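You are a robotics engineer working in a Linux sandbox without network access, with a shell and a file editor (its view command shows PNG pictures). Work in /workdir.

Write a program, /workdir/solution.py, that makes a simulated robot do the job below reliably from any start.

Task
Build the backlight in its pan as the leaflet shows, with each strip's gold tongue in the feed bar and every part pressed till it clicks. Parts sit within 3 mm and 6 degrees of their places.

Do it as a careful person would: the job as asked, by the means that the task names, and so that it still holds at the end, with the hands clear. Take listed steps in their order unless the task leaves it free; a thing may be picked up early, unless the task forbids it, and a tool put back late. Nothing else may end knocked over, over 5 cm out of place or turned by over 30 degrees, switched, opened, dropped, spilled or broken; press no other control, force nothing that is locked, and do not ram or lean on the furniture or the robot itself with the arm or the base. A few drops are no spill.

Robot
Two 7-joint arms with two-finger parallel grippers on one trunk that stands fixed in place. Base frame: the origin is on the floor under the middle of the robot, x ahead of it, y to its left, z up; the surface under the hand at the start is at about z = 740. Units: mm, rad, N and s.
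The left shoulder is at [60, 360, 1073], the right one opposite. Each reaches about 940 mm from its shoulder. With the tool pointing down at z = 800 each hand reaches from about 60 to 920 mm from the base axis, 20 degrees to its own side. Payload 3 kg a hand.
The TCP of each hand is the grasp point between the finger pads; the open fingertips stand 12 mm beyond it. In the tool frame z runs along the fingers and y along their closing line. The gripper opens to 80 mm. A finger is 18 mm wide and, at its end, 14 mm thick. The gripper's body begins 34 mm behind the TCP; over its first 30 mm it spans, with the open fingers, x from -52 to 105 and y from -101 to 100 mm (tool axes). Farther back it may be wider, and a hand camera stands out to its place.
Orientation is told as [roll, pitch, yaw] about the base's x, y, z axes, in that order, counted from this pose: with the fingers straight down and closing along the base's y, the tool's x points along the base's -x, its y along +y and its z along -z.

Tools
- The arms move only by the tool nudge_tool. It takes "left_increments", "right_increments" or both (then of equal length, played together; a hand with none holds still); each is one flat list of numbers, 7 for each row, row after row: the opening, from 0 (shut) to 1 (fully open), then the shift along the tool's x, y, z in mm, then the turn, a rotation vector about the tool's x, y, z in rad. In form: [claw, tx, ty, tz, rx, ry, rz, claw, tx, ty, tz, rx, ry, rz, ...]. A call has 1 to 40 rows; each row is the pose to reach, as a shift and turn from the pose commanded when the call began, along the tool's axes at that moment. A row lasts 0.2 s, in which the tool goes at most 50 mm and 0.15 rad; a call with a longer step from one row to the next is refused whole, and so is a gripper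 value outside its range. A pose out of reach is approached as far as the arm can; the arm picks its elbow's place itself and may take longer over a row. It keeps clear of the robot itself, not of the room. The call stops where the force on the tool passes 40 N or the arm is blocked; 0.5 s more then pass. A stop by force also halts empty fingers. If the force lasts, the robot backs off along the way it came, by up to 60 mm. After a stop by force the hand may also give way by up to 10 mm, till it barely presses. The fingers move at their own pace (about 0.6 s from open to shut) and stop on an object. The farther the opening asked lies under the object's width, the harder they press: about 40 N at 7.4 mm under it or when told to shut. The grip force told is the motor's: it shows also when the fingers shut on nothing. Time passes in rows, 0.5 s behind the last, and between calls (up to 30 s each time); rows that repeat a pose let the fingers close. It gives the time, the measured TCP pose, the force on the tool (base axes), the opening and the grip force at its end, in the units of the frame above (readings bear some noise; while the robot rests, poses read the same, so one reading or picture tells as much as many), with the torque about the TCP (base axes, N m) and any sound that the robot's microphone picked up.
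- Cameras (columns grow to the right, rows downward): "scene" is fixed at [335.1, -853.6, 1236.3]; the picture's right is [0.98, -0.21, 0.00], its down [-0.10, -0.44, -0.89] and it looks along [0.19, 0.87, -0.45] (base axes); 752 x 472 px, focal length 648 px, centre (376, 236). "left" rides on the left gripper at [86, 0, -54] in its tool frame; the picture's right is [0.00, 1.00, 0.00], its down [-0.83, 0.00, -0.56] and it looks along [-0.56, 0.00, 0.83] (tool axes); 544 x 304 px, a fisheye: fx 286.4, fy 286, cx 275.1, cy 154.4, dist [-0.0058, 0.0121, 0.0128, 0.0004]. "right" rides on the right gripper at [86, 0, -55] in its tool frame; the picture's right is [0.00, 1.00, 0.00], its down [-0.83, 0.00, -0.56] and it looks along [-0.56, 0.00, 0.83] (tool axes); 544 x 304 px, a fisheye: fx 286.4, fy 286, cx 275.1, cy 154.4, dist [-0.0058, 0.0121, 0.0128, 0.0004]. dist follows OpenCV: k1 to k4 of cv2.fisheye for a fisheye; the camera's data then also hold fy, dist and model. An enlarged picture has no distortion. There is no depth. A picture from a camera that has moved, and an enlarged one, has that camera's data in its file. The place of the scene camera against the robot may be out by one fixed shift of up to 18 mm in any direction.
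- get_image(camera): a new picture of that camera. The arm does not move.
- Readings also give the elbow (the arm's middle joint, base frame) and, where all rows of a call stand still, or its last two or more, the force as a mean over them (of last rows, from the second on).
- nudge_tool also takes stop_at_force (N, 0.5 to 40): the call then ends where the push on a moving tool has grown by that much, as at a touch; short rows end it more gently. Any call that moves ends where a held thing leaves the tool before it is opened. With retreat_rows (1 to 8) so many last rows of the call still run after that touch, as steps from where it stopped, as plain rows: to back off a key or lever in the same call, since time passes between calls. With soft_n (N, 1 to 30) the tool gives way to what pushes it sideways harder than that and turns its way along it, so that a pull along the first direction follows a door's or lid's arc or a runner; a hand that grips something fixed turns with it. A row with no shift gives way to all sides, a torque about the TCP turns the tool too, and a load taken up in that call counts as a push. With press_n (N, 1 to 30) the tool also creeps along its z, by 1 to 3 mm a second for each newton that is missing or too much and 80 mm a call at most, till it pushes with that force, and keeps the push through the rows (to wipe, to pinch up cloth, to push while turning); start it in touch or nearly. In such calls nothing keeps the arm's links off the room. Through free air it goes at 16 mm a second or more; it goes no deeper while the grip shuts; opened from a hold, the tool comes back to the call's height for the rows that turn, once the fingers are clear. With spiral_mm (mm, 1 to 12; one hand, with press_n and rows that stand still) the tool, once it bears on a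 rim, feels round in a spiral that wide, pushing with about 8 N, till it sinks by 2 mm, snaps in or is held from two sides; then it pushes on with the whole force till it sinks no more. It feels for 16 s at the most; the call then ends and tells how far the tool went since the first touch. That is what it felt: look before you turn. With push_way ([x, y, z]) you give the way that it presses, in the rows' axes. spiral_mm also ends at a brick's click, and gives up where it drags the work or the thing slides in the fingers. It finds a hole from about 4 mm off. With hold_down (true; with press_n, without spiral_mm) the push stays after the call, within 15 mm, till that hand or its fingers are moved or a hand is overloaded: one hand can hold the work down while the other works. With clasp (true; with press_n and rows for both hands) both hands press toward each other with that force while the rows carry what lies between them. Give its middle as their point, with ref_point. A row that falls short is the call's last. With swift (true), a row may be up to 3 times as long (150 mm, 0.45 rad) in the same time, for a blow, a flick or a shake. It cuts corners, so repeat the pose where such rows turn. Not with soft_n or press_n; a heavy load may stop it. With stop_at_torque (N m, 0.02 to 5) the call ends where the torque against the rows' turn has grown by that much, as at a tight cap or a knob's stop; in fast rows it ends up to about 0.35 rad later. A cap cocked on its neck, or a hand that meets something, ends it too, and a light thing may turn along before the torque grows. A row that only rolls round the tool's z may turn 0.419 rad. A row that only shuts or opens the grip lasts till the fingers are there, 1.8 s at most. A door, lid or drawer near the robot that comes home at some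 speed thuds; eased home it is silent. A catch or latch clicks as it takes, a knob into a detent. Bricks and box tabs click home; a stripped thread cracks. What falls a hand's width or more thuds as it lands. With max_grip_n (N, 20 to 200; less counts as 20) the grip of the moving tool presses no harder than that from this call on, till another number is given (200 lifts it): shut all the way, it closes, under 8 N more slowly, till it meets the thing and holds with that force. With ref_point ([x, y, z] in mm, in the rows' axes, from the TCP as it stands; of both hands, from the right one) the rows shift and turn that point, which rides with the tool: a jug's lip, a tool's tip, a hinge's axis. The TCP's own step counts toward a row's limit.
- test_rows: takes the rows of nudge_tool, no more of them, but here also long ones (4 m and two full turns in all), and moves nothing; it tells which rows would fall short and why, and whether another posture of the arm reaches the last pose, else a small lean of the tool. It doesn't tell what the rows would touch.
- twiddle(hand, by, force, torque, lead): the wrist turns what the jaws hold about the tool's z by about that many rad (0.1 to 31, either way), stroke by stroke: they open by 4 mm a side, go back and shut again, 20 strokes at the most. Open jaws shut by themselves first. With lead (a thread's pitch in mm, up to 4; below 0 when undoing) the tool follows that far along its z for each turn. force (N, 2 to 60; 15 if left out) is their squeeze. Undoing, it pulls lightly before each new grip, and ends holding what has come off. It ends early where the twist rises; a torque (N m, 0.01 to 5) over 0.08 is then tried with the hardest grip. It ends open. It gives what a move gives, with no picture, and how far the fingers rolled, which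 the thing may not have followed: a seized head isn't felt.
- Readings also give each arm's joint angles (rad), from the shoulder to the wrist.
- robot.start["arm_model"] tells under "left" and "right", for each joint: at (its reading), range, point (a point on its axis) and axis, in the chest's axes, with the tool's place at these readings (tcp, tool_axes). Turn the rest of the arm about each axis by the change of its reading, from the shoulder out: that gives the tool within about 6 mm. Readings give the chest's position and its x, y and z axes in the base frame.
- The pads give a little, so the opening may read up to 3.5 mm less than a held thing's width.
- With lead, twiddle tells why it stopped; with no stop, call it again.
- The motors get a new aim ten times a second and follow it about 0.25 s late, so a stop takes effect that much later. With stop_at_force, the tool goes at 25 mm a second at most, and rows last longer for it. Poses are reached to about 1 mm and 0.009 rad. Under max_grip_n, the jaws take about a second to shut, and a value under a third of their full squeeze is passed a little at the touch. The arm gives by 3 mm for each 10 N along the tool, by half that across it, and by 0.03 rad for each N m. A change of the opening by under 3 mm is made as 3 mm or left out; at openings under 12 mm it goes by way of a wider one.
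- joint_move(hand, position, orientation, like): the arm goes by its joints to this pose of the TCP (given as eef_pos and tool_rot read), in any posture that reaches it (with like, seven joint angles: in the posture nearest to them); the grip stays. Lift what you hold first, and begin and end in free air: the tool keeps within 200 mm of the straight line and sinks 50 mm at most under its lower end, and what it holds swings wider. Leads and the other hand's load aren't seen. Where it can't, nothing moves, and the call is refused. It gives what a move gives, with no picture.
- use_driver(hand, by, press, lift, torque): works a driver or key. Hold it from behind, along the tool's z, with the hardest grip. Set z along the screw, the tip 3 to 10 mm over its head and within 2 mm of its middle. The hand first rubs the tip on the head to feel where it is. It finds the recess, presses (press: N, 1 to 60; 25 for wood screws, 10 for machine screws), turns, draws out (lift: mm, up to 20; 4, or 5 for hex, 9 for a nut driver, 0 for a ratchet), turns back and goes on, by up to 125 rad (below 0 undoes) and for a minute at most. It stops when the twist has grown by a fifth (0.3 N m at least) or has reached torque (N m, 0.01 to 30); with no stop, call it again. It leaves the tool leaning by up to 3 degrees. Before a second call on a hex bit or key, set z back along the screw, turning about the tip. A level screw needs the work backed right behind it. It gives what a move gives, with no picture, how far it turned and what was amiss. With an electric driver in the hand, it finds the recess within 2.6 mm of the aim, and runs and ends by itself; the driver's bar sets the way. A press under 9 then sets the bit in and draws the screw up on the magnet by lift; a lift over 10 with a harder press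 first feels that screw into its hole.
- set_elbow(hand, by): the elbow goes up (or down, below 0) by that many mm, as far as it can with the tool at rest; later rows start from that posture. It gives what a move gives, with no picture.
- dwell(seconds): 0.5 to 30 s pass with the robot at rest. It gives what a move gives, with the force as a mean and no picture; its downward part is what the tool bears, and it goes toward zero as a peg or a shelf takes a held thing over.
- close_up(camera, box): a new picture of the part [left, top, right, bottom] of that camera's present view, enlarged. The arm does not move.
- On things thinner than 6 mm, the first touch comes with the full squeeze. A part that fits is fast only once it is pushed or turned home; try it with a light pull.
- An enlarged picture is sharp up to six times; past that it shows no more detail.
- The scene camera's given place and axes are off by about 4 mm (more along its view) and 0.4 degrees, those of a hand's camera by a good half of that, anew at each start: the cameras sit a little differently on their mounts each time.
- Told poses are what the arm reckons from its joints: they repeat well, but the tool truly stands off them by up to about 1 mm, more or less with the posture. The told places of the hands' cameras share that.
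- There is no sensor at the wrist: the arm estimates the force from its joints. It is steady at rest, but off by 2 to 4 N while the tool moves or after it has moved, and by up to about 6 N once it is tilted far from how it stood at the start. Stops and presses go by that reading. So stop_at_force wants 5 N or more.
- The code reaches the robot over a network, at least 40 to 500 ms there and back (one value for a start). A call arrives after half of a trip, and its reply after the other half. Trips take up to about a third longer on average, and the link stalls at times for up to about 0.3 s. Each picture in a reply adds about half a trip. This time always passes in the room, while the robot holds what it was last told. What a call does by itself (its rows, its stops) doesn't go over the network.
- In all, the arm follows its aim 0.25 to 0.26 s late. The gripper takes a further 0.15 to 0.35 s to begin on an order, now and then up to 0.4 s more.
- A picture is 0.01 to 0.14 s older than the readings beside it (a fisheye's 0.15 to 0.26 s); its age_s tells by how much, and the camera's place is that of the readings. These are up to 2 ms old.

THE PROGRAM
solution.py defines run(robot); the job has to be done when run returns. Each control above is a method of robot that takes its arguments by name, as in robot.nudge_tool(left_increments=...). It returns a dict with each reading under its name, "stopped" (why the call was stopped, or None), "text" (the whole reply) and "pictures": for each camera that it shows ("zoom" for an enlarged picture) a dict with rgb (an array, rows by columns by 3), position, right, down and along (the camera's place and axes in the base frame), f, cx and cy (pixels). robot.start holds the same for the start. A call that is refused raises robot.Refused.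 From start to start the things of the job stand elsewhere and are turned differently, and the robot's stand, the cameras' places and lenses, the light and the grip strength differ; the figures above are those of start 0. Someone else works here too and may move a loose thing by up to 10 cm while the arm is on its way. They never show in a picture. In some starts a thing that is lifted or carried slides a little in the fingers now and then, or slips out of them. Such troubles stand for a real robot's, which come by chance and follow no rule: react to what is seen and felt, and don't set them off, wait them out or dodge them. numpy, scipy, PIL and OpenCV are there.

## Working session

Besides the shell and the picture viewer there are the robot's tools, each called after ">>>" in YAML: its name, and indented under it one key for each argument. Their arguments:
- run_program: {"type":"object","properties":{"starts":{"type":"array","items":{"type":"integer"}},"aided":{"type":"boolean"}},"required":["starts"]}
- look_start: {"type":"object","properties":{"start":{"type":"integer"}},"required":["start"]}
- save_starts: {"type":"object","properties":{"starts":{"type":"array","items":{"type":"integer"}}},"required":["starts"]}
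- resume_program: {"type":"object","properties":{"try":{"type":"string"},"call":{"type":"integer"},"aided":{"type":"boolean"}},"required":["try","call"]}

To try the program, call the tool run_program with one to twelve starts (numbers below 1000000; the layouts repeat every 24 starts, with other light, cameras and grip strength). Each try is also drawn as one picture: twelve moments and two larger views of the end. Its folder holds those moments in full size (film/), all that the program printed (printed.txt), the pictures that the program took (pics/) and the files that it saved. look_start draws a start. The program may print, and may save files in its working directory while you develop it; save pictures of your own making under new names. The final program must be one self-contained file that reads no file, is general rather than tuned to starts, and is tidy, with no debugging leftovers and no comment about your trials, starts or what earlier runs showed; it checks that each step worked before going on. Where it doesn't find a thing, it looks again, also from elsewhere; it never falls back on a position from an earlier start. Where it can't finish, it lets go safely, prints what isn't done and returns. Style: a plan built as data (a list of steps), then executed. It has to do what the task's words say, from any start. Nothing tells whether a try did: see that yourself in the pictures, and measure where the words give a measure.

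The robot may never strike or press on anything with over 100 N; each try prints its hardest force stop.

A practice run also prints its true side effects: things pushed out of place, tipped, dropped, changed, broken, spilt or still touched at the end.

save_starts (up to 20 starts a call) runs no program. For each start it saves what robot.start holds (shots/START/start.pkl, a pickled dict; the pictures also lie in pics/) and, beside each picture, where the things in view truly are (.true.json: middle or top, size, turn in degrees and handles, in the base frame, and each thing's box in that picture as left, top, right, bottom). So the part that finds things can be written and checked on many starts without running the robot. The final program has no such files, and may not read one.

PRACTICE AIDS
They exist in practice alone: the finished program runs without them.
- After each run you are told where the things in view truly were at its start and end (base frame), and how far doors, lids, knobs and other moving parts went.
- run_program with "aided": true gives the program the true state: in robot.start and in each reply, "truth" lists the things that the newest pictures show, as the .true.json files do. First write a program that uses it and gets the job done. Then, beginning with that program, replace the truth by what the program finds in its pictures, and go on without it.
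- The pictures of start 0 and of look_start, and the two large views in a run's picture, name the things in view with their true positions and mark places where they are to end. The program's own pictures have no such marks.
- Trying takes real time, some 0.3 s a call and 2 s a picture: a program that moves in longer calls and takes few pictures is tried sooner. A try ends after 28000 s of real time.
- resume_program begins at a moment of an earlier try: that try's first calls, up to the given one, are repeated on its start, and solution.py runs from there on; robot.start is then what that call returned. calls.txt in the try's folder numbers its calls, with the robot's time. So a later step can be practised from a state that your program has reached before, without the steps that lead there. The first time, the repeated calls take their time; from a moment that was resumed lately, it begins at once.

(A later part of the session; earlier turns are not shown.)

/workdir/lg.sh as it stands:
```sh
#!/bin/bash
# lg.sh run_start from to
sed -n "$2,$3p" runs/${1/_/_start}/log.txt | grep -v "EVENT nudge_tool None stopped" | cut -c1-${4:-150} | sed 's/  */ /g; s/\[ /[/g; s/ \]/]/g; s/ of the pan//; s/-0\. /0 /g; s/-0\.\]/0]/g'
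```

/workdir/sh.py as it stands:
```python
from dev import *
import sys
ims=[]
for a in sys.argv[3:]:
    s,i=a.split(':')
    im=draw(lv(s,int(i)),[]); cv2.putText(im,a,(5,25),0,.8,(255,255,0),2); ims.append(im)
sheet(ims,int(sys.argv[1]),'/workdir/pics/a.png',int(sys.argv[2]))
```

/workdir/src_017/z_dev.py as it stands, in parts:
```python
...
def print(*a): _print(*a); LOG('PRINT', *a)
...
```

>>> run_program:
  starts: [96,98,106,109,104,114,99,105,107,110,101,119]

```text
start 96: the program ran to its end; ended at 1080 s after 477 calls; force stops 0; side effects: none; picture: runs/018_start96/film.png
truly, at the start (base frame, mm): green feed bar middle [469.0, 40.0, 769.0], turned 0.0 degrees; short light strip middle [639.0, 104.0, 768.0], turned 0.0 degrees; short light strip middle [639.0, 150.0, 768.0], turned -180.0 degrees; short light strip middle [639.0, 196.0, 768.0], turned 0.0 degrees; short light strip middle [639.0, -284.0, 768.0], turned -180.0 degrees; white support pin middle [450.0, -289.0, 760.0], turned -145.0 degrees; white support pin middle [503.0, 43.0, 763.0], turned 81.0 degrees; white support pin middle [443.0, -80.0, 763.0], turned 1.0 degrees; white support pin middle [512.0, -132.0, 763.0], turned 133.0 degrees; white support pin middle [472.0, -364.0, 763.0], turned -75.0 degrees; black end rail middle [637.0, -332.0, 758.0], turned -90.0 degrees; black end rail middle [637.0, -378.0, 758.0], turned -90.0 degrees; blue screen spray middle [472.0, -440.0, 795.0], turned -90.0 degrees; backlight pan middle [635.0, -90.0, 765.0], turned -90.0 degrees; yellow swab tube middle [468.0, -498.0, 780.0], turned -90.0 degrees; green polish jar middle [472.0, 262.0, 769.0], turned -90.0 degrees
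truly, at the end (base frame, mm): green feed bar middle [636.0, 37.0, 765.0], turned -90.0 degrees; short light strip middle [564.0, -91.0, 768.0], turned -90.0 degrees; short light strip middle [612.0, -91.0, 768.0], turned -90.0 degrees; short light strip middle [660.0, -91.0, 768.0], turned -90.0 degrees; short light strip middle [708.0, -91.0, 768.0], turned -90.0 degrees; white support pin middle [587.0, -174.0, 768.0], turned 50.0 degrees; white support pin middle [684.0, -14.0, 768.0], turned 80.0 degrees; white support pin middle [636.0, -94.0, 768.0], turned 1.0 degrees; white support pin middle [683.0, -174.0, 768.0], turned 133.0 degrees; white support pin middle [588.0, -14.0, 768.0], turned -32.0 degrees; black end rail middle [636.0, 62.0, 776.0], turned -90.0 degrees; black end rail middle [635.0, -241.0, 776.0], turned -90.0 degrees; blue screen spray middle [472.0, -440.0, 795.0], turned -90.0 degrees; yellow swab tube middle [468.0, -498.0, 780.0], turned -90.0 degrees; red screen brush middle [468.0, 322.0, 785.0], turned -90.0 degrees; grey replacement remote middle [537.0, 555.0, 749.0], turned 2.0 degrees
support pin at (-48, -85) of the pan: the fallen pin does not stay upright
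Every part has clicked home.
seated 12 real 1251 cpu 64

start 98: the program ran to its end; ended at 1001 s after 574 calls; force stops 0; side effects: none; picture: runs/018_start98/film.png
truly, at the start (base frame, mm): green feed bar middle [319.0, 40.0, 769.0], turned 0.0 degrees; short light strip middle [489.0, 104.0, 768.0], turned 0.0 degrees; short light strip middle [489.0, 150.0, 768.0], turned -180.0 degrees; short light strip middle [489.0, 196.0, 768.0], turned 0.0 degrees; short light strip middle [489.0, -284.0, 768.0], turned -180.0 degrees; white support pin middle [288.0, -9.0, 763.0], turned -94.0 degrees; white support pin middle [359.0, -244.0, 763.0], turned -108.0 degrees; white support pin middle [375.0, -360.0, 763.0], turned 87.0 degrees; white support pin middle [350.0, -144.0, 763.0], turned 156.0 degrees; white support pin middle [266.0, -224.0, 746.0], turned 88.0 degrees; black end rail middle [487.0, -332.0, 758.0], turned -90.0 degrees; black end rail middle [565.0, -369.0, 758.0], turned 94.0 degrees; backlight leaflet middle [732.0, -90.0, 885.0], turned -90.0 degrees; blue screen spray middle [322.0, -440.0, 795.0], turned -90.0 degrees; backlight pan middle [485.0, -90.0, 765.0], turned -90.0 degrees; purple screen cloth middle [463.0, -500.0, 759.0], its own corners [[395.0, -409.0, 759.0], [468.0, -491.0, 741.0], [516.0, -545.0, 741.0], [492.0, -397.0, 740.0]], 24% lying open
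truly, at the end (base frame, mm): green feed bar middle [485.0, 37.0, 765.0], turned -90.0 degrees; short light strip middle [413.0, -91.0, 768.0], turned -90.0 degrees; short light strip middle [509.0, -91.0, 768.0], turned -90.0 degrees; short light strip middle [557.0, -91.0, 768.0], turned -90.0 degrees; short light strip middle [461.0, -91.0, 768.0], turned -90.0 degrees; white support pin middle [533.0, -14.0, 768.0], turned -79.0 degrees; white support pin middle [533.0, -174.0, 768.0], turned -115.0 degrees; white support pin middle [485.0, -94.0, 768.0], turned 77.0 degrees; white support pin middle [437.0, -174.0, 768.0], turned -18.0 degrees; white support pin middle [437.0, -14.0, 768.0], turned -64.0 degrees; black end rail middle [485.0, 62.0, 776.0], turned -90.0 degrees; black end rail middle [485.0, -241.0, 776.0], turned 90.0 degrees; blue screen spray middle [322.0, -440.0, 795.0], turned -90.0 degrees; yellow swab tube middle [318.0, -498.0, 780.0], turned -90.0 degrees; red screen brush middle [318.0, 322.0, 785.0], turned -90.0 degrees; grey replacement remote middle [387.0, 555.0, 749.0], turned 2.0 degrees
support pin at (-48, -85) of the pan: no support pin is to be seen
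Every part has clicked home.
seated 12 real 1229 cpu 59

start 106: the program ran to its end; ended at 669 s after 374 calls; force stops 0; side effects: bl pin4 is still touched; picture: runs/018_start106/film.png
truly, at the start (base frame, mm): green feed bar middle [369.0, 40.0, 769.0], turned 0.0 degrees; short light strip middle [539.0, 104.0, 768.0], turned 0.0 degrees; short light strip middle [539.0, 150.0, 768.0], turned 180.0 degrees; short light strip middle [539.0, 196.0, 768.0], turned 0.0 degrees; short light strip middle [539.0, -284.0, 768.0], turned 180.0 degrees; white support pin middle [404.0, -93.0, 763.0], turned -139.0 degrees; white support pin middle [397.0, -192.0, 763.0], turned -164.0 degrees; white support pin middle [343.0, -230.0, 763.0], turned 123.0 degrees; white support pin middle [340.0, -94.0, 763.0], turned 116.0 degrees; white support pin middle [390.0, -119.0, 758.0], turned 113.0 degrees; black end rail middle [537.0, -332.0, 758.0], turned -90.0 degrees; black end rail middle [537.0, -378.0, 758.0], turned -90.0 degrees; green polish jar middle [372.0, 262.0, 769.0], turned -90.0 degrees; backlight pan middle [535.0, -90.0, 765.0], turned -90.0 degrees; blue screen spray middle [372.0, -440.0, 795.0], turned -90.0 degrees; red screen brush middle [368.0, 322.0, 785.0], turned -90.0 degrees
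truly, at the end (base frame, mm): green feed bar middle [535.0, 37.0, 765.0], turned -90.0 degrees; short light strip middle [463.0, -91.0, 768.0], turned -90.0 degrees; short light strip middle [511.0, -91.0, 768.0], turned -90.0 degrees; short light strip middle [607.0, -91.0, 768.0], turned -90.0 degrees; short light strip middle [559.0, -91.0, 768.0], turned -90.0 degrees; white support pin middle [487.0, -14.0, 768.0], turned -154.0 degrees; white support pin middle [583.0, -174.0, 768.0], turned -166.0 degrees; white support pin middle [535.0, -94.0, 768.0], turned 120.0 degrees; white support pin middle [583.0, -14.0, 768.0], turned 117.0 degrees; white support pin middle [343.0, -480.0, 1039.0], turned 37.0 degrees; black end rail middle [537.0, -332.0, 758.0], turned -90.0 degrees; black end rail middle [537.0, -378.0, 758.0], turned -90.0 degrees; blue screen spray middle [372.0, -440.0, 795.0], turned -90.0 degrees; yellow swab tube middle [368.0, -498.0, 780.0], turned -90.0 degrees; red screen brush middle [368.0, 322.0, 785.0], turned -90.0 degrees; grey replacement remote middle [437.0, 555.0, 749.0], turned 2.0 degrees
support pin at (-48, -85) of the pan: the right arm does not get to its goal
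support pin at (-48, -85) of the pan: the right arm was stopped in row 5 (right hand): the arm was blocked (arm near the robot's body); the commanded pose is now the measured one
support pin at (-48, -85) of the pan: the right arm was stopped in row 2 (right hand): the arm was blocked (arm near the robot's body); the commanded pose is now the measured one
support pin at (-48, -85) of the pan: the right arm was stopped in row 3 (right hand): the arm was blocked (arm near the robot's body); the commanded pose is now the measured one
support pin at (-48, -85) of the pan: the right arm was stopped in row 3 (right hand): the arm was blocked (arm near the robot's body); the commanded pose is now the measured one
support pin at (-48, -85) of the pan: the right arm was stopped in row 2 (right hand): the arm was blocked (arm near the robot's body); the commanded pose is now the measured one
the right arm was stopped in row 3 (right hand): the arm was blocked (arm near the robot's body); the commanded pose is now the measured one
the right arm was stopped in row 3 (right hand): the arm was blocked (arm near the robot's body); the commanded pose is now the measured one
Not done: support pin at (-48, -85) of the pan; end rail at (0, 152) of the pan; end rail at (0, -152) of the pan
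seated 9 real 875 cpu 51

start 109: the program ran to its end; ended at 917 s after 485 calls; force stops 0; side effects: none; picture: runs/018_start109/film.png
truly, at the start (base frame, mm): green feed bar middle [519.0, 40.0, 769.0], turned 0.0 degrees; short light strip middle [689.0, 104.0, 768.0], turned 0.0 degrees; short light strip middle [689.0, 150.0, 768.0], turned -180.0 degrees; short light strip middle [689.0, 196.0, 768.0], turned 0.0 degrees; short light strip middle [689.0, -284.0, 768.0], turned -180.0 degrees; white support pin middle [543.0, -339.0, 763.0], turned 23.0 degrees; white support pin middle [543.0, -149.0, 763.0], turned 107.0 degrees; white support pin middle [554.0, -375.0, 763.0], turned -3.0 degrees; white support pin middle [514.0, -92.0, 763.0], turned 95.0 degrees; white support pin middle [470.0, -315.0, 746.0], turned -147.0 degrees; black end rail middle [687.0, -332.0, 758.0], turned -90.0 degrees; black end rail middle [687.0, -378.0, 758.0], turned -90.0 degrees; blue screen spray middle [522.0, -440.0, 795.0], turned -90.0 degrees; yellow swab tube middle [518.0, -498.0, 780.0], turned -90.0 degrees; green polish jar middle [522.0, 262.0, 769.0], turned -90.0 degrees; purple screen cloth middle [663.0, -500.0, 759.0], its own corners [[595.0, -409.0, 759.0], [668.0, -491.0, 741.0], [716.0, -545.0, 741.0], [692.0, -397.0, 740.0]], 24% lying open
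truly, at the end (base frame, mm): green feed bar middle [685.0, 37.0, 765.0], turned 90.0 degrees; short light strip middle [709.0, -91.0, 768.0], turned -90.0 degrees; short light strip middle [661.0, -91.0, 768.0], turned -90.0 degrees; short light strip middle [613.0, -91.0, 768.0], turned -90.0 degrees; short light strip middle [757.0, -91.0, 768.0], turned -90.0 degrees; white support pin middle [733.0, -174.0, 768.0], turned -7.0 degrees; white support pin middle [733.0, -14.0, 768.0], turned 105.0 degrees; white support pin middle [637.0, -14.0, 768.0], turned -34.0 degrees; white support pin middle [685.0, -94.0, 768.0], turned 138.0 degrees; white support pin middle [637.0, -174.0, 768.0], turned 29.0 degrees; black end rail middle [685.0, 62.0, 776.0], turned -90.0 degrees; black end rail middle [685.0, -241.0, 776.0], turned 90.0 degrees; yellow swab tube middle [518.0, -498.0, 780.0], turned -90.0 degrees; blue screen spray middle [522.0, -440.0, 795.0], turned -90.0 degrees; red screen brush middle [518.0, 322.0, 785.0], turned -90.0 degrees; grey replacement remote middle [587.0, 555.0, 749.0], turned 2.0 degrees
end rail at (0, 152) of the pan: the end rail is no longer where it was seen
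end rail at (0, 152) of the pan: the end rail is no longer where it was seen
Every part has clicked home.
seated 12 real 1171 cpu 79

start 104: the program ran to its end; ended at 803 s after 370 calls; force stops 0; side effects: none; picture: runs/018_start104/film.png
truly, at the start (base frame, mm): green feed bar middle [319.0, 90.0, 769.0], turned 0.0 degrees; short light strip middle [489.0, 154.0, 768.0], turned 0.0 degrees; short light strip middle [489.0, 200.0, 768.0], turned 180.0 degrees; short light strip middle [489.0, 246.0, 768.0], turned 0.0 degrees; short light strip middle [489.0, -234.0, 768.0], turned 180.0 degrees; white support pin middle [341.0, -54.0, 763.0], turned -9.0 degrees; white support pin middle [326.0, -196.0, 763.0], turned 31.0 degrees; white support pin middle [363.0, -129.0, 763.0], turned -18.0 degrees; white support pin middle [285.0, -178.0, 763.0], turned 58.0 degrees; white support pin middle [362.0, -158.0, 763.0], turned -87.0 degrees; black end rail middle [487.0, -282.0, 758.0], turned -90.0 degrees; black end rail middle [487.0, -328.0, 758.0], turned -90.0 degrees; backlight leaflet middle [732.0, -40.0, 885.0], turned -90.0 degrees; screen care caddy middle [502.0, 385.0, 755.0], turned -90.0 degrees; orange dust blower middle [632.0, -405.0, 792.0], turned -90.0 degrees; green job board middle [557.0, -40.0, 752.0], turned -90.0 degrees
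truly, at the end (base frame, mm): green feed bar middle [485.0, 86.0, 765.0], turned -90.0 degrees; short light strip middle [461.0, -42.0, 768.0], turned -90.0 degrees; short light strip middle [509.0, -42.0, 768.0], turned -90.0 degrees; short light strip middle [557.0, -42.0, 768.0], turned -90.0 degrees; short light strip middle [413.0, -42.0, 768.0], turned -90.0 degrees; white support pin middle [533.0, 35.0, 768.0], turned -8.0 degrees; white support pin middle [485.0, -45.0, 768.0], turned -29.0 degrees; white support pin middle [437.0, -125.0, 768.0], turned -17.0 degrees; white support pin middle [533.0, -125.0, 768.0], turned 59.0 degrees; white support pin middle [437.0, 35.0, 768.0], turned -117.0 degrees; black end rail middle [485.0, 112.0, 776.0], turned -90.0 degrees; black end rail middle [485.0, -191.0, 776.0], turned -90.0 degrees; yellow swab tube middle [318.0, -448.0, 780.0], turned -90.0 degrees; blue screen spray middle [322.0, -390.0, 795.0], turned -90.0 degrees; red screen brush middle [318.0, 372.0, 785.0], turned -90.0 degrees; purple screen cloth middle [463.0, -450.0, 759.0], its own corners [[395.0, -359.0, 759.0], [468.0, -442.0, 741.0], [516.0, -496.0, 741.0], [491.0, -347.0, 740.0]], 24% lying open
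Every part has clicked home.
seated 12 real 937 cpu 48

start 114: the program ran to its end; ended at 844 s after 421 calls; force stops 0; side effects: none; picture: runs/018_start114/film.png
truly, at the start (base frame, mm): green feed bar middle [319.0, 140.0, 769.0], turned 0.0 degrees; short light strip middle [489.0, 204.0, 768.0], turned 0.0 degrees; short light strip middle [489.0, 250.0, 768.0], turned -180.0 degrees; short light strip middle [489.0, 296.0, 768.0], turned 0.0 degrees; short light strip middle [489.0, -184.0, 768.0], turned -180.0 degrees; white support pin middle [319.0, 7.0, 763.0], turned -4.0 degrees; white support pin middle [342.0, -103.0, 763.0], turned -137.0 degrees; white support pin middle [319.0, -249.0, 763.0], turned 68.0 degrees; white support pin middle [371.0, -253.0, 763.0], turned -162.0 degrees; white support pin middle [304.0, -75.0, 763.0], turned 130.0 degrees; black end rail middle [487.0, -232.0, 758.0], turned -90.0 degrees; black end rail middle [487.0, -278.0, 758.0], turned -90.0 degrees; orange dust blower middle [632.0, -355.0, 792.0], turned -90.0 degrees; backlight leaflet middle [732.0, 10.0, 885.0], turned -90.0 degrees; screen care caddy middle [502.0, 435.0, 755.0], turned -90.0 degrees; caddy leaflet middle [746.0, 540.0, 873.0], turned -90.0 degrees
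truly, at the end (base frame, mm): green feed bar middle [485.0, 137.0, 765.0], turned 90.0 degrees; short light strip middle [461.0, 9.0, 768.0], turned -90.0 degrees; short light strip middle [509.0, 9.0, 768.0], turned -90.0 degrees; short light strip middle [557.0, 8.0, 768.0], turned -90.0 degrees; short light strip middle [413.0, 9.0, 768.0], turned -90.0 degrees; white support pin middle [485.0, 6.0, 768.0], turned -49.0 degrees; white support pin middle [533.0, 86.0, 768.0], turned -139.0 degrees; white support pin middle [437.0, -74.0, 768.0], turned 113.0 degrees; white support pin middle [533.0, -74.0, 768.0], turned -177.0 degrees; white support pin middle [437.0, 86.0, 768.0], turned 115.0 degrees; black end rail middle [485.0, 162.0, 776.0], turned -90.0 degrees; black end rail middle [485.0, -141.0, 776.0], turned -90.0 degrees; red screen brush middle [318.0, 422.0, 785.0], turned -90.0 degrees; yellow swab tube middle [318.0, -398.0, 780.0], turned -90.0 degrees; blue screen spray middle [322.0, -340.0, 795.0], turned -90.0 degrees; green polish jar middle [322.0, 362.0, 769.0], turned -90.0 degrees
end rail at (0, 152) of the pan: the end rail did not click home
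Every part has clicked home.
seated 12 real 1052 cpu 60

start 99: the program ran to its end; ended at 1124 s after 617 calls; force stops 1, the hardest at 40 N; side effects: none; picture: runs/018_start99/film.png
truly, at the start (base frame, mm): green feed bar middle [319.0, 140.0, 769.0], turned 0.0 degrees; short light strip middle [489.0, 204.0, 768.0], turned 0.0 degrees; short light strip middle [489.0, 250.0, 768.0], turned -180.0 degrees; short light strip middle [489.0, 296.0, 768.0], turned 0.0 degrees; short light strip middle [489.0, -184.0, 768.0], turned -180.0 degrees; white support pin middle [358.0, 142.0, 763.0], turned -28.0 degrees; white support pin middle [334.0, 8.0, 763.0], turned -62.0 degrees; white support pin middle [345.0, -33.0, 763.0], turned 90.0 degrees; white support pin middle [292.0, -53.0, 763.0], turned 176.0 degrees; white support pin middle [364.0, -95.0, 763.0], turned -89.0 degrees; black end rail middle [487.0, -232.0, 758.0], turned -90.0 degrees; black end rail middle [487.0, -278.0, 758.0], turned -90.0 degrees; backlight leaflet middle [732.0, 10.0, 885.0], turned -90.0 degrees; screen care caddy middle [502.0, 435.0, 755.0], turned -90.0 degrees; orange dust blower middle [632.0, -355.0, 792.0], turned -90.0 degrees; green polish jar middle [322.0, 362.0, 769.0], turned -90.0 degrees
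truly, at the end (base frame, mm): green feed bar middle [485.0, 137.0, 765.0], turned 90.0 degrees; short light strip middle [489.0, 204.0, 768.0], turned 0.0 degrees; short light strip middle [489.0, 250.0, 768.0], turned -180.0 degrees; short light strip middle [558.0, 9.0, 768.0], turned -90.0 degrees; short light strip middle [512.0, 3.0, 768.0], turned -89.0 degrees; white support pin middle [358.0, 142.0, 763.0], turned -28.0 degrees; white support pin middle [334.0, 8.0, 763.0], turned -62.0 degrees; white support pin middle [345.0, -33.0, 763.0], turned 90.0 degrees; white support pin middle [292.0, -53.0, 763.0], turned 176.0 degrees; white support pin middle [364.0, -95.0, 763.0], turned -89.0 degrees; black end rail middle [487.0, -232.0, 758.0], turned -90.0 degrees; black end rail middle [487.0, -278.0, 758.0], turned -90.0 degrees; red screen brush middle [318.0, 422.0, 785.0], turned -90.0 degrees; yellow swab tube middle [318.0, -398.0, 780.0], turned -90.0 degrees; blue screen spray middle [322.0, -340.0, 795.0], turned -90.0 degrees; green polish jar middle [322.0, 362.0, 769.0], turned -90.0 degrees
light strip at (24, -2) of the pan: the right arm was stopped in row 7 (right hand): the held thing left the tool; the commanded pose is now the measured one
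light strip at (24, -2) of the pan: the light strip did not click home
light strip at (24, -2) of the pan: the light strip does not go into its seat
light strip at (24, -2) of the pan: the light strip does not go into its seat
light strip at (24, -2) of the pan: the light strip does not go into its seat
light strip at (24, -2) of the pan: the light strip does not go into its seat
Not done: light strip at (24, -2) of the pan; light strip at (-24, -2) of the pan; light strip at (-72, -2) of the pan; support pin at (48, 75) of the pan; support pin at (48, -85) of the pan; support pin at (0, -5) of the pan; support pin at (-48, 75) of the pan; support pin at (-48, -85) of the pan; end rail at (0, 152) of the pan; end rail at (0, -152) of the pan
seated 2 real 1443 cpu 100

start 105: the program ran to its end; ended at 892 s after 433 calls; force stops 0; side effects: none; picture: runs/018_start105/film.png
truly, at the start (base frame, mm): green feed bar middle [519.0, 190.0, 769.0], turned 0.0 degrees; short light strip middle [689.0, 254.0, 768.0], turned 0.0 degrees; short light strip middle [689.0, 300.0, 768.0], turned 180.0 degrees; short light strip middle [689.0, 346.0, 768.0], turned 0.0 degrees; short light strip middle [689.0, -134.0, 768.0], turned 180.0 degrees; white support pin middle [554.0, -37.0, 763.0], turned 97.0 degrees; white support pin middle [546.0, -83.0, 763.0], turned -39.0 degrees; white support pin middle [488.0, 25.0, 763.0], turned -128.0 degrees; white support pin middle [536.0, -188.0, 763.0], turned 76.0 degrees; white support pin middle [565.0, -221.0, 763.0], turned -11.0 degrees; black end rail middle [685.0, -172.0, 758.0], turned 83.0 degrees; black end rail middle [696.0, -228.0, 758.0], turned -94.0 degrees; blue screen spray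 middle [522.0, -290.0, 795.0], turned -90.0 degrees; yellow swab tube middle [518.0, -348.0, 780.0], turned -90.0 degrees; green polish jar middle [522.0, 412.0, 769.0], turned -90.0 degrees; red screen brush middle [518.0, 472.0, 785.0], turned -90.0 degrees
truly, at the end (base frame, mm): green feed bar middle [685.0, 186.0, 765.0], turned 90.0 degrees; short light strip middle [613.0, 58.0, 768.0], turned -90.0 degrees; short light strip middle [709.0, 58.0, 768.0], turned -90.0 degrees; short light strip middle [757.0, 58.0, 768.0], turned -90.0 degrees; short light strip middle [661.0, 58.0, 768.0], turned -90.0 degrees; white support pin middle [733.0, 135.0, 768.0], turned 97.0 degrees; white support pin middle [733.0, -25.0, 768.0], turned -42.0 degrees; white support pin middle [685.0, 55.0, 768.0], turned -135.0 degrees; white support pin middle [637.0, 135.0, 768.0], turned 167.0 degrees; white support pin middle [637.0, -25.0, 768.0], turned -27.0 degrees; black end rail middle [685.0, 212.0, 776.0], turned 90.0 degrees; black end rail middle [685.0, -91.0, 776.0], turned -90.0 degrees; red screen brush middle [518.0, 472.0, 785.0], turned -90.0 degrees; green polish jar middle [522.0, 412.0, 769.0], turned -90.0 degrees; yellow swab tube middle [518.0, -348.0, 780.0], turned -90.0 degrees; blue screen spray middle [522.0, -290.0, 795.0], turned -90.0 degrees
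support pin at (-48, 75) of the pan: the fingers met something on their way down to the support pin
Every part has clicked home.
seated 12 real 1116 cpu 59

start 107: the program ran to its end; ended at 875 s after 472 calls; force stops 0; side effects: none; picture: runs/018_start107/film.png
truly, at the start (base frame, mm): green feed bar middle [519.0, 40.0, 769.0], turned 0.0 degrees; short light strip middle [689.0, 104.0, 768.0], turned 0.0 degrees; short light strip middle [689.0, 150.0, 768.0], turned 180.0 degrees; short light strip middle [689.0, 196.0, 768.0], turned 0.0 degrees; short light strip middle [689.0, -284.0, 768.0], turned 180.0 degrees; white support pin middle [497.0, -153.0, 763.0], turned -31.0 degrees; white support pin middle [550.0, -35.0, 763.0], turned -6.0 degrees; white support pin middle [491.0, -303.0, 763.0], turned -159.0 degrees; white support pin middle [558.0, -108.0, 763.0], turned 171.0 degrees; white support pin middle [516.0, -374.0, 763.0], turned -138.0 degrees; black end rail middle [687.0, -332.0, 758.0], turned -90.0 degrees; black end rail middle [687.0, -378.0, 758.0], turned -90.0 degrees; green polish jar middle [522.0, 262.0, 769.0], turned -90.0 degrees; red screen brush middle [518.0, 322.0, 785.0], turned -90.0 degrees; blue screen spray middle [522.0, -440.0, 795.0], turned -90.0 degrees; screen care caddy middle [702.0, 335.0, 755.0], turned -90.0 degrees
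truly, at the end (base frame, mm): green feed bar middle [685.0, 37.0, 765.0], turned 90.0 degrees; short light strip middle [613.0, -92.0, 768.0], turned -90.0 degrees; short light strip middle [661.0, -91.0, 768.0], turned -90.0 degrees; short light strip middle [709.0, -91.0, 768.0], turned -90.0 degrees; short light strip middle [757.0, -91.0, 768.0], turned -90.0 degrees; white support pin middle [733.0, -174.0, 768.0], turned -30.0 degrees; white support pin middle [637.0, -174.0, 768.0], turned -117.0 degrees; white support pin middle [685.0, -94.0, 768.0], turned -158.0 degrees; white support pin middle [733.0, -14.0, 768.0], turned 173.0 degrees; white support pin middle [637.0, -14.0, 768.0], turned 162.0 degrees; black end rail middle [685.0, 62.0, 776.0], turned -90.0 degrees; black end rail middle [685.0, -241.0, 776.0], turned -90.0 degrees; yellow swab tube middle [518.0, -498.0, 780.0], turned -90.0 degrees; blue screen spray middle [522.0, -440.0, 795.0], turned -90.0 degrees; red screen brush middle [518.0, 322.0, 785.0], turned -90.0 degrees; grey replacement remote middle [587.0, 555.0, 749.0], turned 2.0 degrees
support pin at (48, 75) of the pan: the support pin did not click home
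Every part has clicked home.
seated 12 real 1128 cpu 58

start 110: the program ran to its end; ended at 726 s after 374 calls; force stops 0; side effects: none; picture: runs/018_start110/film.png
truly, at the start (base frame, mm): green feed bar middle [469.0, 140.0, 769.0], turned 0.0 degrees; short light strip middle [639.0, 204.0, 768.0], turned 0.0 degrees; short light strip middle [639.0, 250.0, 768.0], turned -180.0 degrees; short light strip middle [639.0, 296.0, 768.0], turned 0.0 degrees; short light strip middle [639.0, -184.0, 768.0], turned -180.0 degrees; white support pin middle [500.0, 74.0, 763.0], turned 43.0 degrees; white support pin middle [452.0, -111.0, 763.0], turned 104.0 degrees; white support pin middle [468.0, -283.0, 763.0], turned 53.0 degrees; white support pin middle [439.0, -23.0, 763.0], turned -43.0 degrees; white support pin middle [452.0, -82.0, 763.0], turned 60.0 degrees; black end rail middle [716.0, -240.0, 758.0], turned -88.0 degrees; black end rail middle [622.0, -280.0, 758.0], turned 93.0 degrees; red screen brush middle [468.0, 422.0, 785.0], turned -90.0 degrees; green polish jar middle [472.0, 362.0, 769.0], turned -90.0 degrees; blue screen spray middle [472.0, -340.0, 795.0], turned -90.0 degrees; screen care caddy middle [652.0, 435.0, 755.0], turned -90.0 degrees
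truly, at the end (base frame, mm): green feed bar middle [635.0, 137.0, 765.0], turned 90.0 degrees; short light strip middle [611.0, 9.0, 768.0], turned -90.0 degrees; short light strip middle [659.0, 9.0, 768.0], turned -90.0 degrees; short light strip middle [707.0, 9.0, 768.0], turned -90.0 degrees; short light strip middle [563.0, 9.0, 768.0], turned -90.0 degrees; white support pin middle [683.0, 86.0, 768.0], turned 58.0 degrees; white support pin middle [587.0, 86.0, 768.0], turned 118.0 degrees; white support pin middle [587.0, -74.0, 768.0], turned 127.0 degrees; white support pin middle [683.0, -74.0, 768.0], turned -44.0 degrees; white support pin middle [635.0, 6.0, 768.0], turned 14.0 degrees; black end rail middle [635.0, -141.0, 776.0], turned -90.0 degrees; black end rail middle [635.0, 162.0, 776.0], turned 90.0 degrees; red screen brush middle [468.0, 422.0, 785.0], turned -90.0 degrees; yellow swab tube middle [468.0, -398.0, 780.0], turned -90.0 degrees; blue screen spray middle [472.0, -340.0, 795.0], turned -90.0 degrees; green polish jar middle [472.0, 362.0, 769.0], turned -90.0 degrees
Every part has clicked home.
seated 12 real 917 cpu 49

start 101: the program ran to its end; ended at 728 s after 421 calls; force stops 0; side effects: none; picture: runs/018_start101/film.png
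truly, at the start (base frame, mm): green feed bar middle [469.0, 40.0, 769.0], turned 0.0 degrees; short light strip middle [639.0, 104.0, 768.0], turned 0.0 degrees; short light strip middle [639.0, 150.0, 768.0], turned -180.0 degrees; short light strip middle [639.0, 196.0, 768.0], turned 0.0 degrees; short light strip middle [639.0, -284.0, 768.0], turned -180.0 degrees; white support pin middle [540.0, -333.0, 763.0], turned 87.0 degrees; white support pin middle [568.0, -337.0, 763.0], turned 1.0 degrees; white support pin middle [508.0, -95.0, 763.0], turned -58.0 degrees; white support pin middle [491.0, -126.0, 763.0], turned -18.0 degrees; white support pin middle [437.0, -199.0, 763.0], turned -142.0 degrees; black end rail middle [684.0, -333.0, 758.0], turned 81.0 degrees; black end rail middle [637.0, -378.0, 758.0], turned -90.0 degrees; green polish jar middle [472.0, 262.0, 769.0], turned -90.0 degrees; blue screen spray middle [472.0, -440.0, 795.0], turned -90.0 degrees; red screen brush middle [468.0, 322.0, 785.0], turned -90.0 degrees; backlight pan middle [635.0, -90.0, 765.0], turned -90.0 degrees
truly, at the end (base frame, mm): green feed bar middle [635.0, 37.0, 765.0], turned -90.0 degrees; short light strip middle [563.0, -91.0, 768.0], turned -90.0 degrees; short light strip middle [611.0, -91.0, 768.0], turned -90.0 degrees; short light strip middle [659.0, -91.0, 768.0], turned -90.0 degrees; short light strip middle [707.0, -91.0, 768.0], turned -90.0 degrees; white support pin middle [587.0, -14.0, 768.0], turned 88.0 degrees; white support pin middle [587.0, -174.0, 768.0], turned 1.0 degrees; white support pin middle [683.0, -174.0, 768.0], turned -61.0 degrees; white support pin middle [683.0, -14.0, 768.0], turned -32.0 degrees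; white support pin middle [635.0, -94.0, 768.0], turned -140.0 degrees; black end rail middle [635.0, 62.0, 776.0], turned 90.0 degrees; black end rail middle [635.0, -241.0, 776.0], turned -90.0 degrees; blue screen spray middle [472.0, -440.0, 795.0], turned -90.0 degrees; yellow swab tube middle [468.0, -498.0, 780.0], turned -90.0 degrees; red screen brush middle [468.0, 322.0, 785.0], turned -90.0 degrees; grey replacement remote middle [537.0, 555.0, 749.0], turned 2.0 degrees
Every part has clicked home.
seated 12 real 946 cpu 46

start 119: the program ran to its end; ended at 1042 s after 613 calls; force stops 0; side effects: none; picture: runs/018_start119/film.png
truly, at the start (base frame, mm): green feed bar middle [419.0, -10.0, 769.0], turned 0.0 degrees; short light strip middle [589.0, 54.0, 768.0], turned 0.0 degrees; short light strip middle [589.0, 100.0, 768.0], turned 180.0 degrees; short light strip middle [589.0, 146.0, 768.0], turned 0.0 degrees; short light strip middle [589.0, -334.0, 768.0], turned 180.0 degrees; white support pin middle [384.0, -315.0, 763.0], turned -165.0 degrees; white support pin middle [387.0, -410.0, 763.0], turned -78.0 degrees; white support pin middle [451.0, -89.0, 763.0], turned 31.0 degrees; white support pin middle [430.0, -417.0, 763.0], turned 164.0 degrees; white support pin middle [412.0, -293.0, 763.0], turned 7.0 degrees; black end rail middle [587.0, -382.0, 758.0], turned -90.0 degrees; black end rail middle [587.0, -428.0, 758.0], turned -90.0 degrees; blue screen spray middle [422.0, -490.0, 795.0], turned -90.0 degrees; green polish jar middle [422.0, 212.0, 769.0], turned -90.0 degrees; yellow swab tube middle [418.0, -548.0, 780.0], turned -90.0 degrees; red screen brush middle [418.0, 272.0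, 785.0], turned -90.0 degrees
truly, at the end (base frame, mm): green feed bar middle [585.0, -13.0, 765.0], turned -90.0 degrees; short light strip middle [513.0, -141.0, 768.0], turned -90.0 degrees; short light strip middle [657.0, -142.0, 768.0], turned -90.0 degrees; short light strip middle [609.0, -142.0, 768.0], turned -90.0 degrees; short light strip middle [561.0, -141.0, 768.0], turned -90.0 degrees; white support pin middle [633.0, -225.0, 768.0], turned -166.0 degrees; white support pin middle [585.0, -144.0, 768.0], turned -19.0 degrees; white support pin middle [633.0, -65.0, 768.0], turned 42.0 degrees; white support pin middle [537.0, -224.0, 768.0], turned 118.0 degrees; white support pin middle [537.0, -64.0, 768.0], turned -98.0 degrees; black end rail middle [585.0, 12.0, 776.0], turned -90.0 degrees; black end rail middle [585.0, -291.0, 776.0], turned -90.0 degrees; blue screen spray middle [422.0, -490.0, 795.0], turned -90.0 degrees; yellow swab tube middle [418.0, -548.0, 780.0], turned -90.0 degrees; grey replacement remote middle [487.0, 505.0, 749.0], turned 2.0 degrees; red screen brush middle [418.0, 272.0, 785.0], turned -90.0 degrees
support pin at (-48, 75) of the pan: the support pin does not go into its seat
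end rail at (0, 152) of the pan: the end rail did not click home
Every part has clicked home.
seated 12 real 1295 cpu 72
```

```bash
cd /workdir; cat > ctx.sh <<'E'
#!/bin/bash
# ctx.sh run nth_print before after
n=$(grep -n PRINT runs/${1/_/_start}/log.txt | sed -n "$2p" | cut -d: -f1)
./lg.sh $1 $((n-$3)) $((n+${4:-0})) ${5:-140} | grep -vE "parked|untangled"
E
chmod +x ctx.sh; ./ctx.sh 018_99 1 6 32; grep EVENT runs/018_start99/log.txt | cut -c1-140; echo; ./ctx.sh 018_106 1 14 1
```

```text
[v23 c103] option 3.42 right [-27. 5.2] [-23.07 -194.91 17.53 0 0] [24. -29. 16.7 1.57 0]
[v24 c106] pre [-0.44 0.15 -0.05 0.2 1.39 0.92] 0.84
[v24 c116] at [-0.21 -0.07 -0.37 -0.02 0.18 -3.45]
[v24 c117] gripped 14.8 [-0.1 -0.14 0 0 2. 1.01]
[v24 c119] PRINT light strip at (24, -2): the right arm was stopped in row 7 (right hand): the held thing left the tool; the comm
[v34 c140] pan [0.44 -0.29 0. 0. 0. 1.1] 0.81
[v34 c140] survey trip(4,194,12) trip(4,240,12) trip(7,-139,30) rail(1,-289,0) rail(1,-242,0) pin(-122,-105,0) pin(-139,-43,0) pin(-152,-
[v34 c140] light strip at (24, -2)
[v34 c141] option 5.38 right [0. 11.7] [6.89 -139.31 41.89 -0.1 -0.03] [24. -2. 23.2 1.57 0]
[v35 c144] pre [-0.13 -0.2 -0.85 -0.21 3.48 -0.47] 0.65
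[v35 c150] at [-0.05 0.18 0.61 -1.12 1.22 -3.38]
[v35 c151] gripped 14.8 [-0.58 0.04 0.22 0 0. 0]
[v36 c154] hold [3.81 -0.07 -1.18 -0.24 -3.18 -4.02] 0.65
[v36 c154] pan [-0.24 0.19 -0.32 0. 0. -1.29] 0.82
[v36 c163] down 5.06 [0.8 -0.15 5.07 -6.14 3.6 0.73] 2
[v36 c168] press 24 6.87 [0.46 -1.11] 0 [0.8 0.1 -1.]
[v36 c171] press 30 6.87 [0.26 -0.61] 0 [1.5 0.4 2.]
[v36 c173] press 35 6.87 [0.66 -0.51] 0 [1.5 0. 1.2]
[v36 c174] PRINT light strip at (24, -2): the light strip did not click home
[v46 c196] pan [0.28 -0.33 0. 0. 0. 0.29] 0.75
[v46 c196] survey trip(3,194,12) trip(3,240,12) trip(26,-3,18) rail(1,-243,0) rail(1,-289,0) pin(-122,-106,0) pin(-141,-43,0) pin(-128,13
[v46 c196] light strip at (24, -2)
[v46 c196] option 2.79 left [-27. 5.2] [25.83 -30.31 22.88 -1.57 0] [24. -29. 16.7 -1.57 0]
[v47 c199] pre [0.26 0.27 0.67 0. -0.64 0.17] 0.75
[v47 c202] at [0.17 -0.2 -0.18 -1.48 -0.7 2.23]
[v47 c203] gripped 14.8 [0. -0.34 0.1 0.97 0.08 -9.]
[v48 c206] hold [0.1 0.1 0.19 -0.17 -0.3 5.42] 0.67
[v48 c206] pan [-0.34 0.1 -0.16 0. 0. -0.51] 0.67
[v48 c216] down 6.98 [-0.15 -0.24 6.98 4.31 -3.59 2.35] 2
[v49 c218] hold [-4.71 -0.05 0.88 -0.17 -12.74 -3.94] 0.67
[v49 c218] pan [-0.1 -0.12 0.08 0. 0. -1.06] 0.7
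[v49 c228] down 7.49 [1.03 0.12 7.49 1.12 1.66 -0.52] 2
[v50 c230] hold [0.49 0.01 0.16 -0.13 -13.72 0.31] 0.67
[v50 c230] pan [0.2 0.36 -0.1 0. 0. 1.04] 0.71
[v24 c119] EVENT nudge_tool None stopped in row 7 (right hand): the held thing left the tool; the commanded pose is now the measured one

[v47 c314] option 24.75 right [-6.7 16.05] [-141.56 -25.69 13.2 -2.48 0] [-145. -260.5 13.2 -1.57 0.]
[v47 c315] right hand would fall short: row 4, 5 (row 4: joint 7 at its end (1 is at the shoulder); short by 2.0 mm and 0.122 rad; anoth
[v47 c316] right hand would fall short: row 4, 5 (row 4: joint 7 at its end (1 is at the shoulder); short by 2.0 mm and 0.122 rad; anoth
[v47 c316] option 26.2 right [-6.7 11.7] [-145.09 -28.47 13.2 3.02 0] [-145. -265. 13.2 -1.57 0.]
[v48 c320] pre [0. -0.27 0.71 0. 0. 0] 0.98
[v48 c328] at [0.01 -0.15 0.12 2. -2. 3.68]
[v48 c329] gripped 14.3 [0.01 -0.21 0. 0. 0 0]
[v50 c342] pin [-145.29 -265.18 6.5] [-0.49 0.87 0.] 0.96
[v50 c342] option 12.42 right [-9.56 14.47] [-146.66 -262.77 16.06 2.09 0.75] [-168.6 -214.71 22.3 -1.05 -0.42]
[v51 c346] pre [0. 0.06 0.7 0. 0. 0.] 0.78
[v51 c356] at [0.33 0.03 0.67 5.81 7. -1.94]
[v51 c357] gripped 12.0 [0.03 -0.06 0.03 0 -1. 0.]
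[v52 c361] hold [-0.32 0 -0.3 0 0. 0] 0.68
[v52 c361] holder [0. 0. 0.] 0.0 0.4
[v52 c365] PRINT support pin at (-48, -85): the right arm does not get to its goal
```

```bash
cd /workdir && export OMP_NUM_THREADS=1 OPENBLAS_NUM_THREADS=1; ls runs/018_start106/film/ | head -20; python3 sh.py 4 400 018_99:35 018_99:36 018_99:47 018_99:48 018_99:49 018_99:21 018_106:48 018_106:52; grep -n "hold\|down" runs/018_start99/log.txt | sed -n 1,4p | cut -c1-100
```

```text
00_0s.png
01_32s.png
02_64s.png
03_107s.png
04_135s.png
05_172s.png
06_226s.png
07_282s.png
08_351s.png
09_436s.png
10_567s.png
11_669s.png
15:[v21 c59]   hold [-0.12  0.07 -0.09 -0.47 11.68 -0.81] 0.79
17:[v21 c65]   down 4.8 [ 0.06 -0.37  4.8  -2.24  0.28  4.38] 0
24:[v23 c90]   hold [ 0.34  0.09  0.17 -0.55  0.24 -6.97] 0.97
26:[v23 c95]   down 2.82 [ 0.09 -0.17  2.82  3.29  0.05 -0.82] 1
```

View /workdir/pics/a.png

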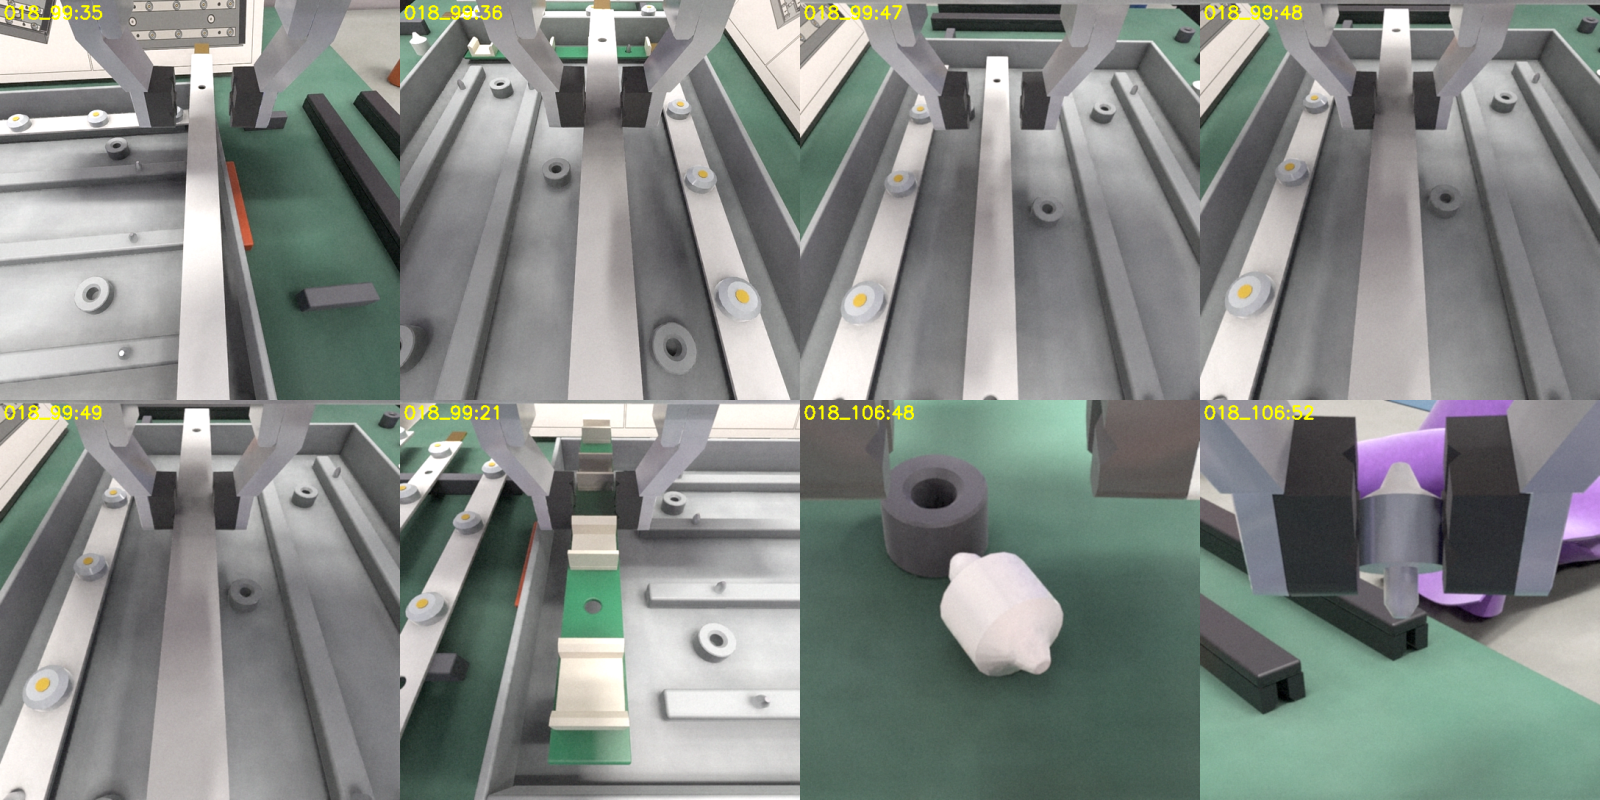

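```bash
cd /workdir && grep -l "left the tool" runs/*/printed.txt; cat > stats.py <<'E'
import re,sys,glob,numpy as np,collections
np.set_printoptions(precision=2,suppress=True,linewidth=200)
D=collections.defaultdict(list)
for f in sorted(f for a in sys.argv[1:] for f in glob.glob(f'runs/{a}*/log.txt')):
    k=None; first=False
    for l in open(f):
        m=re.match(r'\[(v\d+) c\d+\] +(\w+) (.*)',l)
        if not m: continue
        if l.rstrip().endswith('of the pan'): k=m[3].split()[0]
        if m[2] in('pre','hold','down','press','gripped'):
            v=[float(x) for x in re.findall(r'-?\d+\.?\d*',m[3])]
            if m[2]=='gripped': first=True
            if m[2] in('hold','down') and not first: continue
            if m[2]=='down': first=False
            D[k,m[2]].append(v)
            if m[2]=='hold' and (abs(v[0])>2 or abs(v[2])>1.5 or abs(v[4])>25 or v[6]<.45): print(f[5:-8],k,' '.join(l.split()))
for key,v in sorted(D.items(),key=lambda r:r[0][::-1]):
    v=np.array(v); c={'pre':[0,1,2,6],'hold':[0,2,4,6],'down':[0],'press':[0,1],'gripped':[0]}[key[1]]; v=v[:,c]
    print(*key,len(v),v.mean(0),v.std(0),v.min(0)[-1],v.max(0)[-1])
E
python3 stats.py 018; ./ctx.sh 018_114 1 12 12; echo; ./ctx.sh 018_119 2 10 3
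```

```text
runs/014_start9/printed.txt
runs/015_start8/printed.txt
runs/018_start99/printed.txt
018_start101 bar [v21 c58] hold [ 0.39 0.08 1.69 -1.34 -4.04 -1.7 ] 0.71
018_start104 rail [v51 c328] hold [ 0.68 0.01 -1.63 0.2 12.32 2.1 ] 0.76
018_start105 rail [v68 c391] hold [-1.38 -0.2 2.56 1.15 89.28 -0.45] 0.65
018_start107 pin [v69 c345] hold [-0. 0. 1.82 0. -0. -0. ] 0.55
018_start109 rail [v82 c473] hold [-1.2 -0.13 -1.72 0.06 -9.2 -1.83] 0.91
018_start114 rail [v51 c320] hold [ -0.39 0.32 1.95 -0.1 -39.64 4.88] 0.84
018_start119 strip [v25 c115] hold [ 0.68 0.07 -0.81 -0.03 35.21 -1.54] 0.9
018_start119 pin [v41 c218] hold [-0. -0.01 1.7 0. 0. 0. ] 0.72
018_start119 pin [v75 c437] hold [-0.01 -0.01 1.7 0. -0. -0. ] 0.56
018_start96 pin [v72 c415] hold [-0. 0. 1.24 -0. 0. -0. ] 0.4
018_start96 rail [v76 c468] hold [ 0.56 -0.02 1.23 0.2 49.17 5.9 ] 0.9
018_start98 pin [v77 c505] hold [-0. 0. 1.43 -0. -0. -0. ] 0.41
018_start99 strip [v36 c154] hold [ 3.81 -0.07 -1.18 -0.24 -3.18 -4.02] 0.65
018_start99 strip [v66 c323] hold [ 3.96 -0.12 -0.9 0.1 2.08 1. ] 0.59
018_start99 strip [v84 c437] hold [ 0.37 0.1 -0.71 -0.05 41.81 -1.45] 0.69
bar down 12 [4.87] [0.68] 3.56 6.43
pin down 62 [2.19] [1.87] 0.49 10.0
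rail down 22 [0.82] [2.19] -1.93 6.25
strip down 50 [3.43] [1.04] 2.35 6.98
bar gripped 12 [16.94] [0.17] 16.7 17.2
pin gripped 70 [11.92] [0.45] 11.2 14.4
rail gripped 22 [13.26] [0.09] 13.1 13.4
strip gripped 51 [14.8] [0.09] 14.6 15.0
bar hold 12 [ 0.32  0.02 -2.14  0.72] [0.37 0.65 5.72 0.05] 0.61 0.81
pin hold 63 [-0.02  0.59  0.    0.67] [0.1  0.6  0.   0.11] 0.4 0.9
rail hold 22 [ 0.   -0.03  9.42  0.84] [ 0.62  0.98 23.3   0.08] 0.65 0.97
strip hold 50 [0.19 0.06 1.09 0.93] [0.79 0.42 8.6  0.1 ] 0.59 1.0
bar pre 12 [ 0.17 -0.14 -0.03  0.93] [0.41 0.44 0.37 0.02] 0.89 0.97
pin pre 71 [-0.22 -0.15  0.04  0.91] [0.42 0.5  0.22 0.09] 0.56 1.0
rail pre 24 [ 0.06 -0.41 -0.17  0.87] [0.59 0.63 0.42 0.2 ] 0.18 0.99
strip pre 51 [ 0.03 -0.06 -0.01  0.86] [0.4  0.38 0.43 0.09] 0.65 1.0
bar press 12 [24.    0.16] [0.   0.19] -0.11 0.51
pin press 67 [25.22 -0.24] [2.74 0.61] -1.73 1.75
rail press 26 [25.31  0.54] [3.22 2.24] -1.22 4.89
strip press 48 [24.35  0.92] [1.77 1.55] -0.13 6.87
[v51 c325] down 4.99 [0. 0.09 5. 4.79 4.26 0.88] 10
[v52 c327] hold [-1.11 0.23 0.51 -0.54 -2.2 6.59] 0.82
[v52 c327] pan [-0.1 0.09 -0.07 0. 0. 1.15] 0.89
[v52 c332] down 4.76 [0.61 0.45 4.76 0.29 -0.94 6.33] 10
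[v53 c334] hold [0.75 -0.45 -2.72 0.61 -26.68 -7.1] 0.93
[v53 c334] pan [0.02 0.1 -0.06 0. 0. 0.36] 0.87
[v53 c336] down 2.3 [-1.01 -0.21 2.29 0.01 10.39 -2.94] 10
[v53 c343] press 24 4.89 [0.71 -0.32] 0 [-0.6 -2.2 4.6]
[v53 c345] press 30 4.79 [0.92 -1.32] 0 [0.1 -2.4 4.4]
[v53 c347] press 35 4.89 [0.21 -0.92] 0 [-1.7 -3.2 7.]
[v53 c348] PRINT end rail at (0, 152): the end rail did not click home
[v63 c369] pan [-0.01 1.18 0. 0. 0. -0.87] 0.63
[v63 c369] survey rail(2,-288,0) rail(-1,151,20) 5
[v63 c369] end rail at (0, 152)
[v63 c370] option 1.53 left [-12. 14.] [-12.7 151.76 34.68 -0.01 0.03] [-12. 151.5 32. 0 0]
[v64 c373] pre [0.7 0.35 0.88 0.12 0.18 2.59] 0.78
[v64 c382] at [-0.12 -0.81 -0.55 1.28 1.65 -3.94]
[v64 c383] gripped 13.3 [-0.1 -0.95 -0.01 0 0 0.]
[v65 c386] hold [-0.41 0. 0.61 0.31 21.13 2.47] 0.75
[v65 c386] pan [-0.06 -1.43 0.87 0. 0. 0.24] 0.87
[v65 c389] down -0.69 [0.33 -0.12 -0.7 2.01 0.48 0.45] 10

[v84 c513] gripped 13.2 [0.1 0.19 0. 0. 0. 0]
[v85 c516] hold [-0.26 -0.04 -0.44 0.12 4.07 0.22] 0.8
[v85 c516] pan [0.48 -0.09 -0.34 0. 0. -3.44] 0.94
[v85 c521] down 6.25 [-0.31 -0.82 6.25 5.11 8.07 0.22] 10
[v86 c523] hold [0.11 0 -0.05 -0.08 30.7 1.97] 0.8
[v86 c523] pan [0.21 -0.08 -0.29 0. 0. -0.76] 0.87
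[v86 c526] down 1.92 [1.64 0.15 1.89 0.07 -6.23 2.07] 10
[v86 c532] press 24 4.39 [0.72 -1.04] 0 [0.8 -1. -0.3]
[v86 c534] press 30 4.39 [1.22 -1.13] 0 [-1. -4.6 3.1]
[v86 c537] press 35 4.09 [0.62 -2.04] 0 [-0.8 -4.1 3.3]
[v86 c538] PRINT end rail at (0, 152): the end rail did not click home
[v96 c560] pan [1.48 0.33 0. 0. 0. 2.88] 0.56
```

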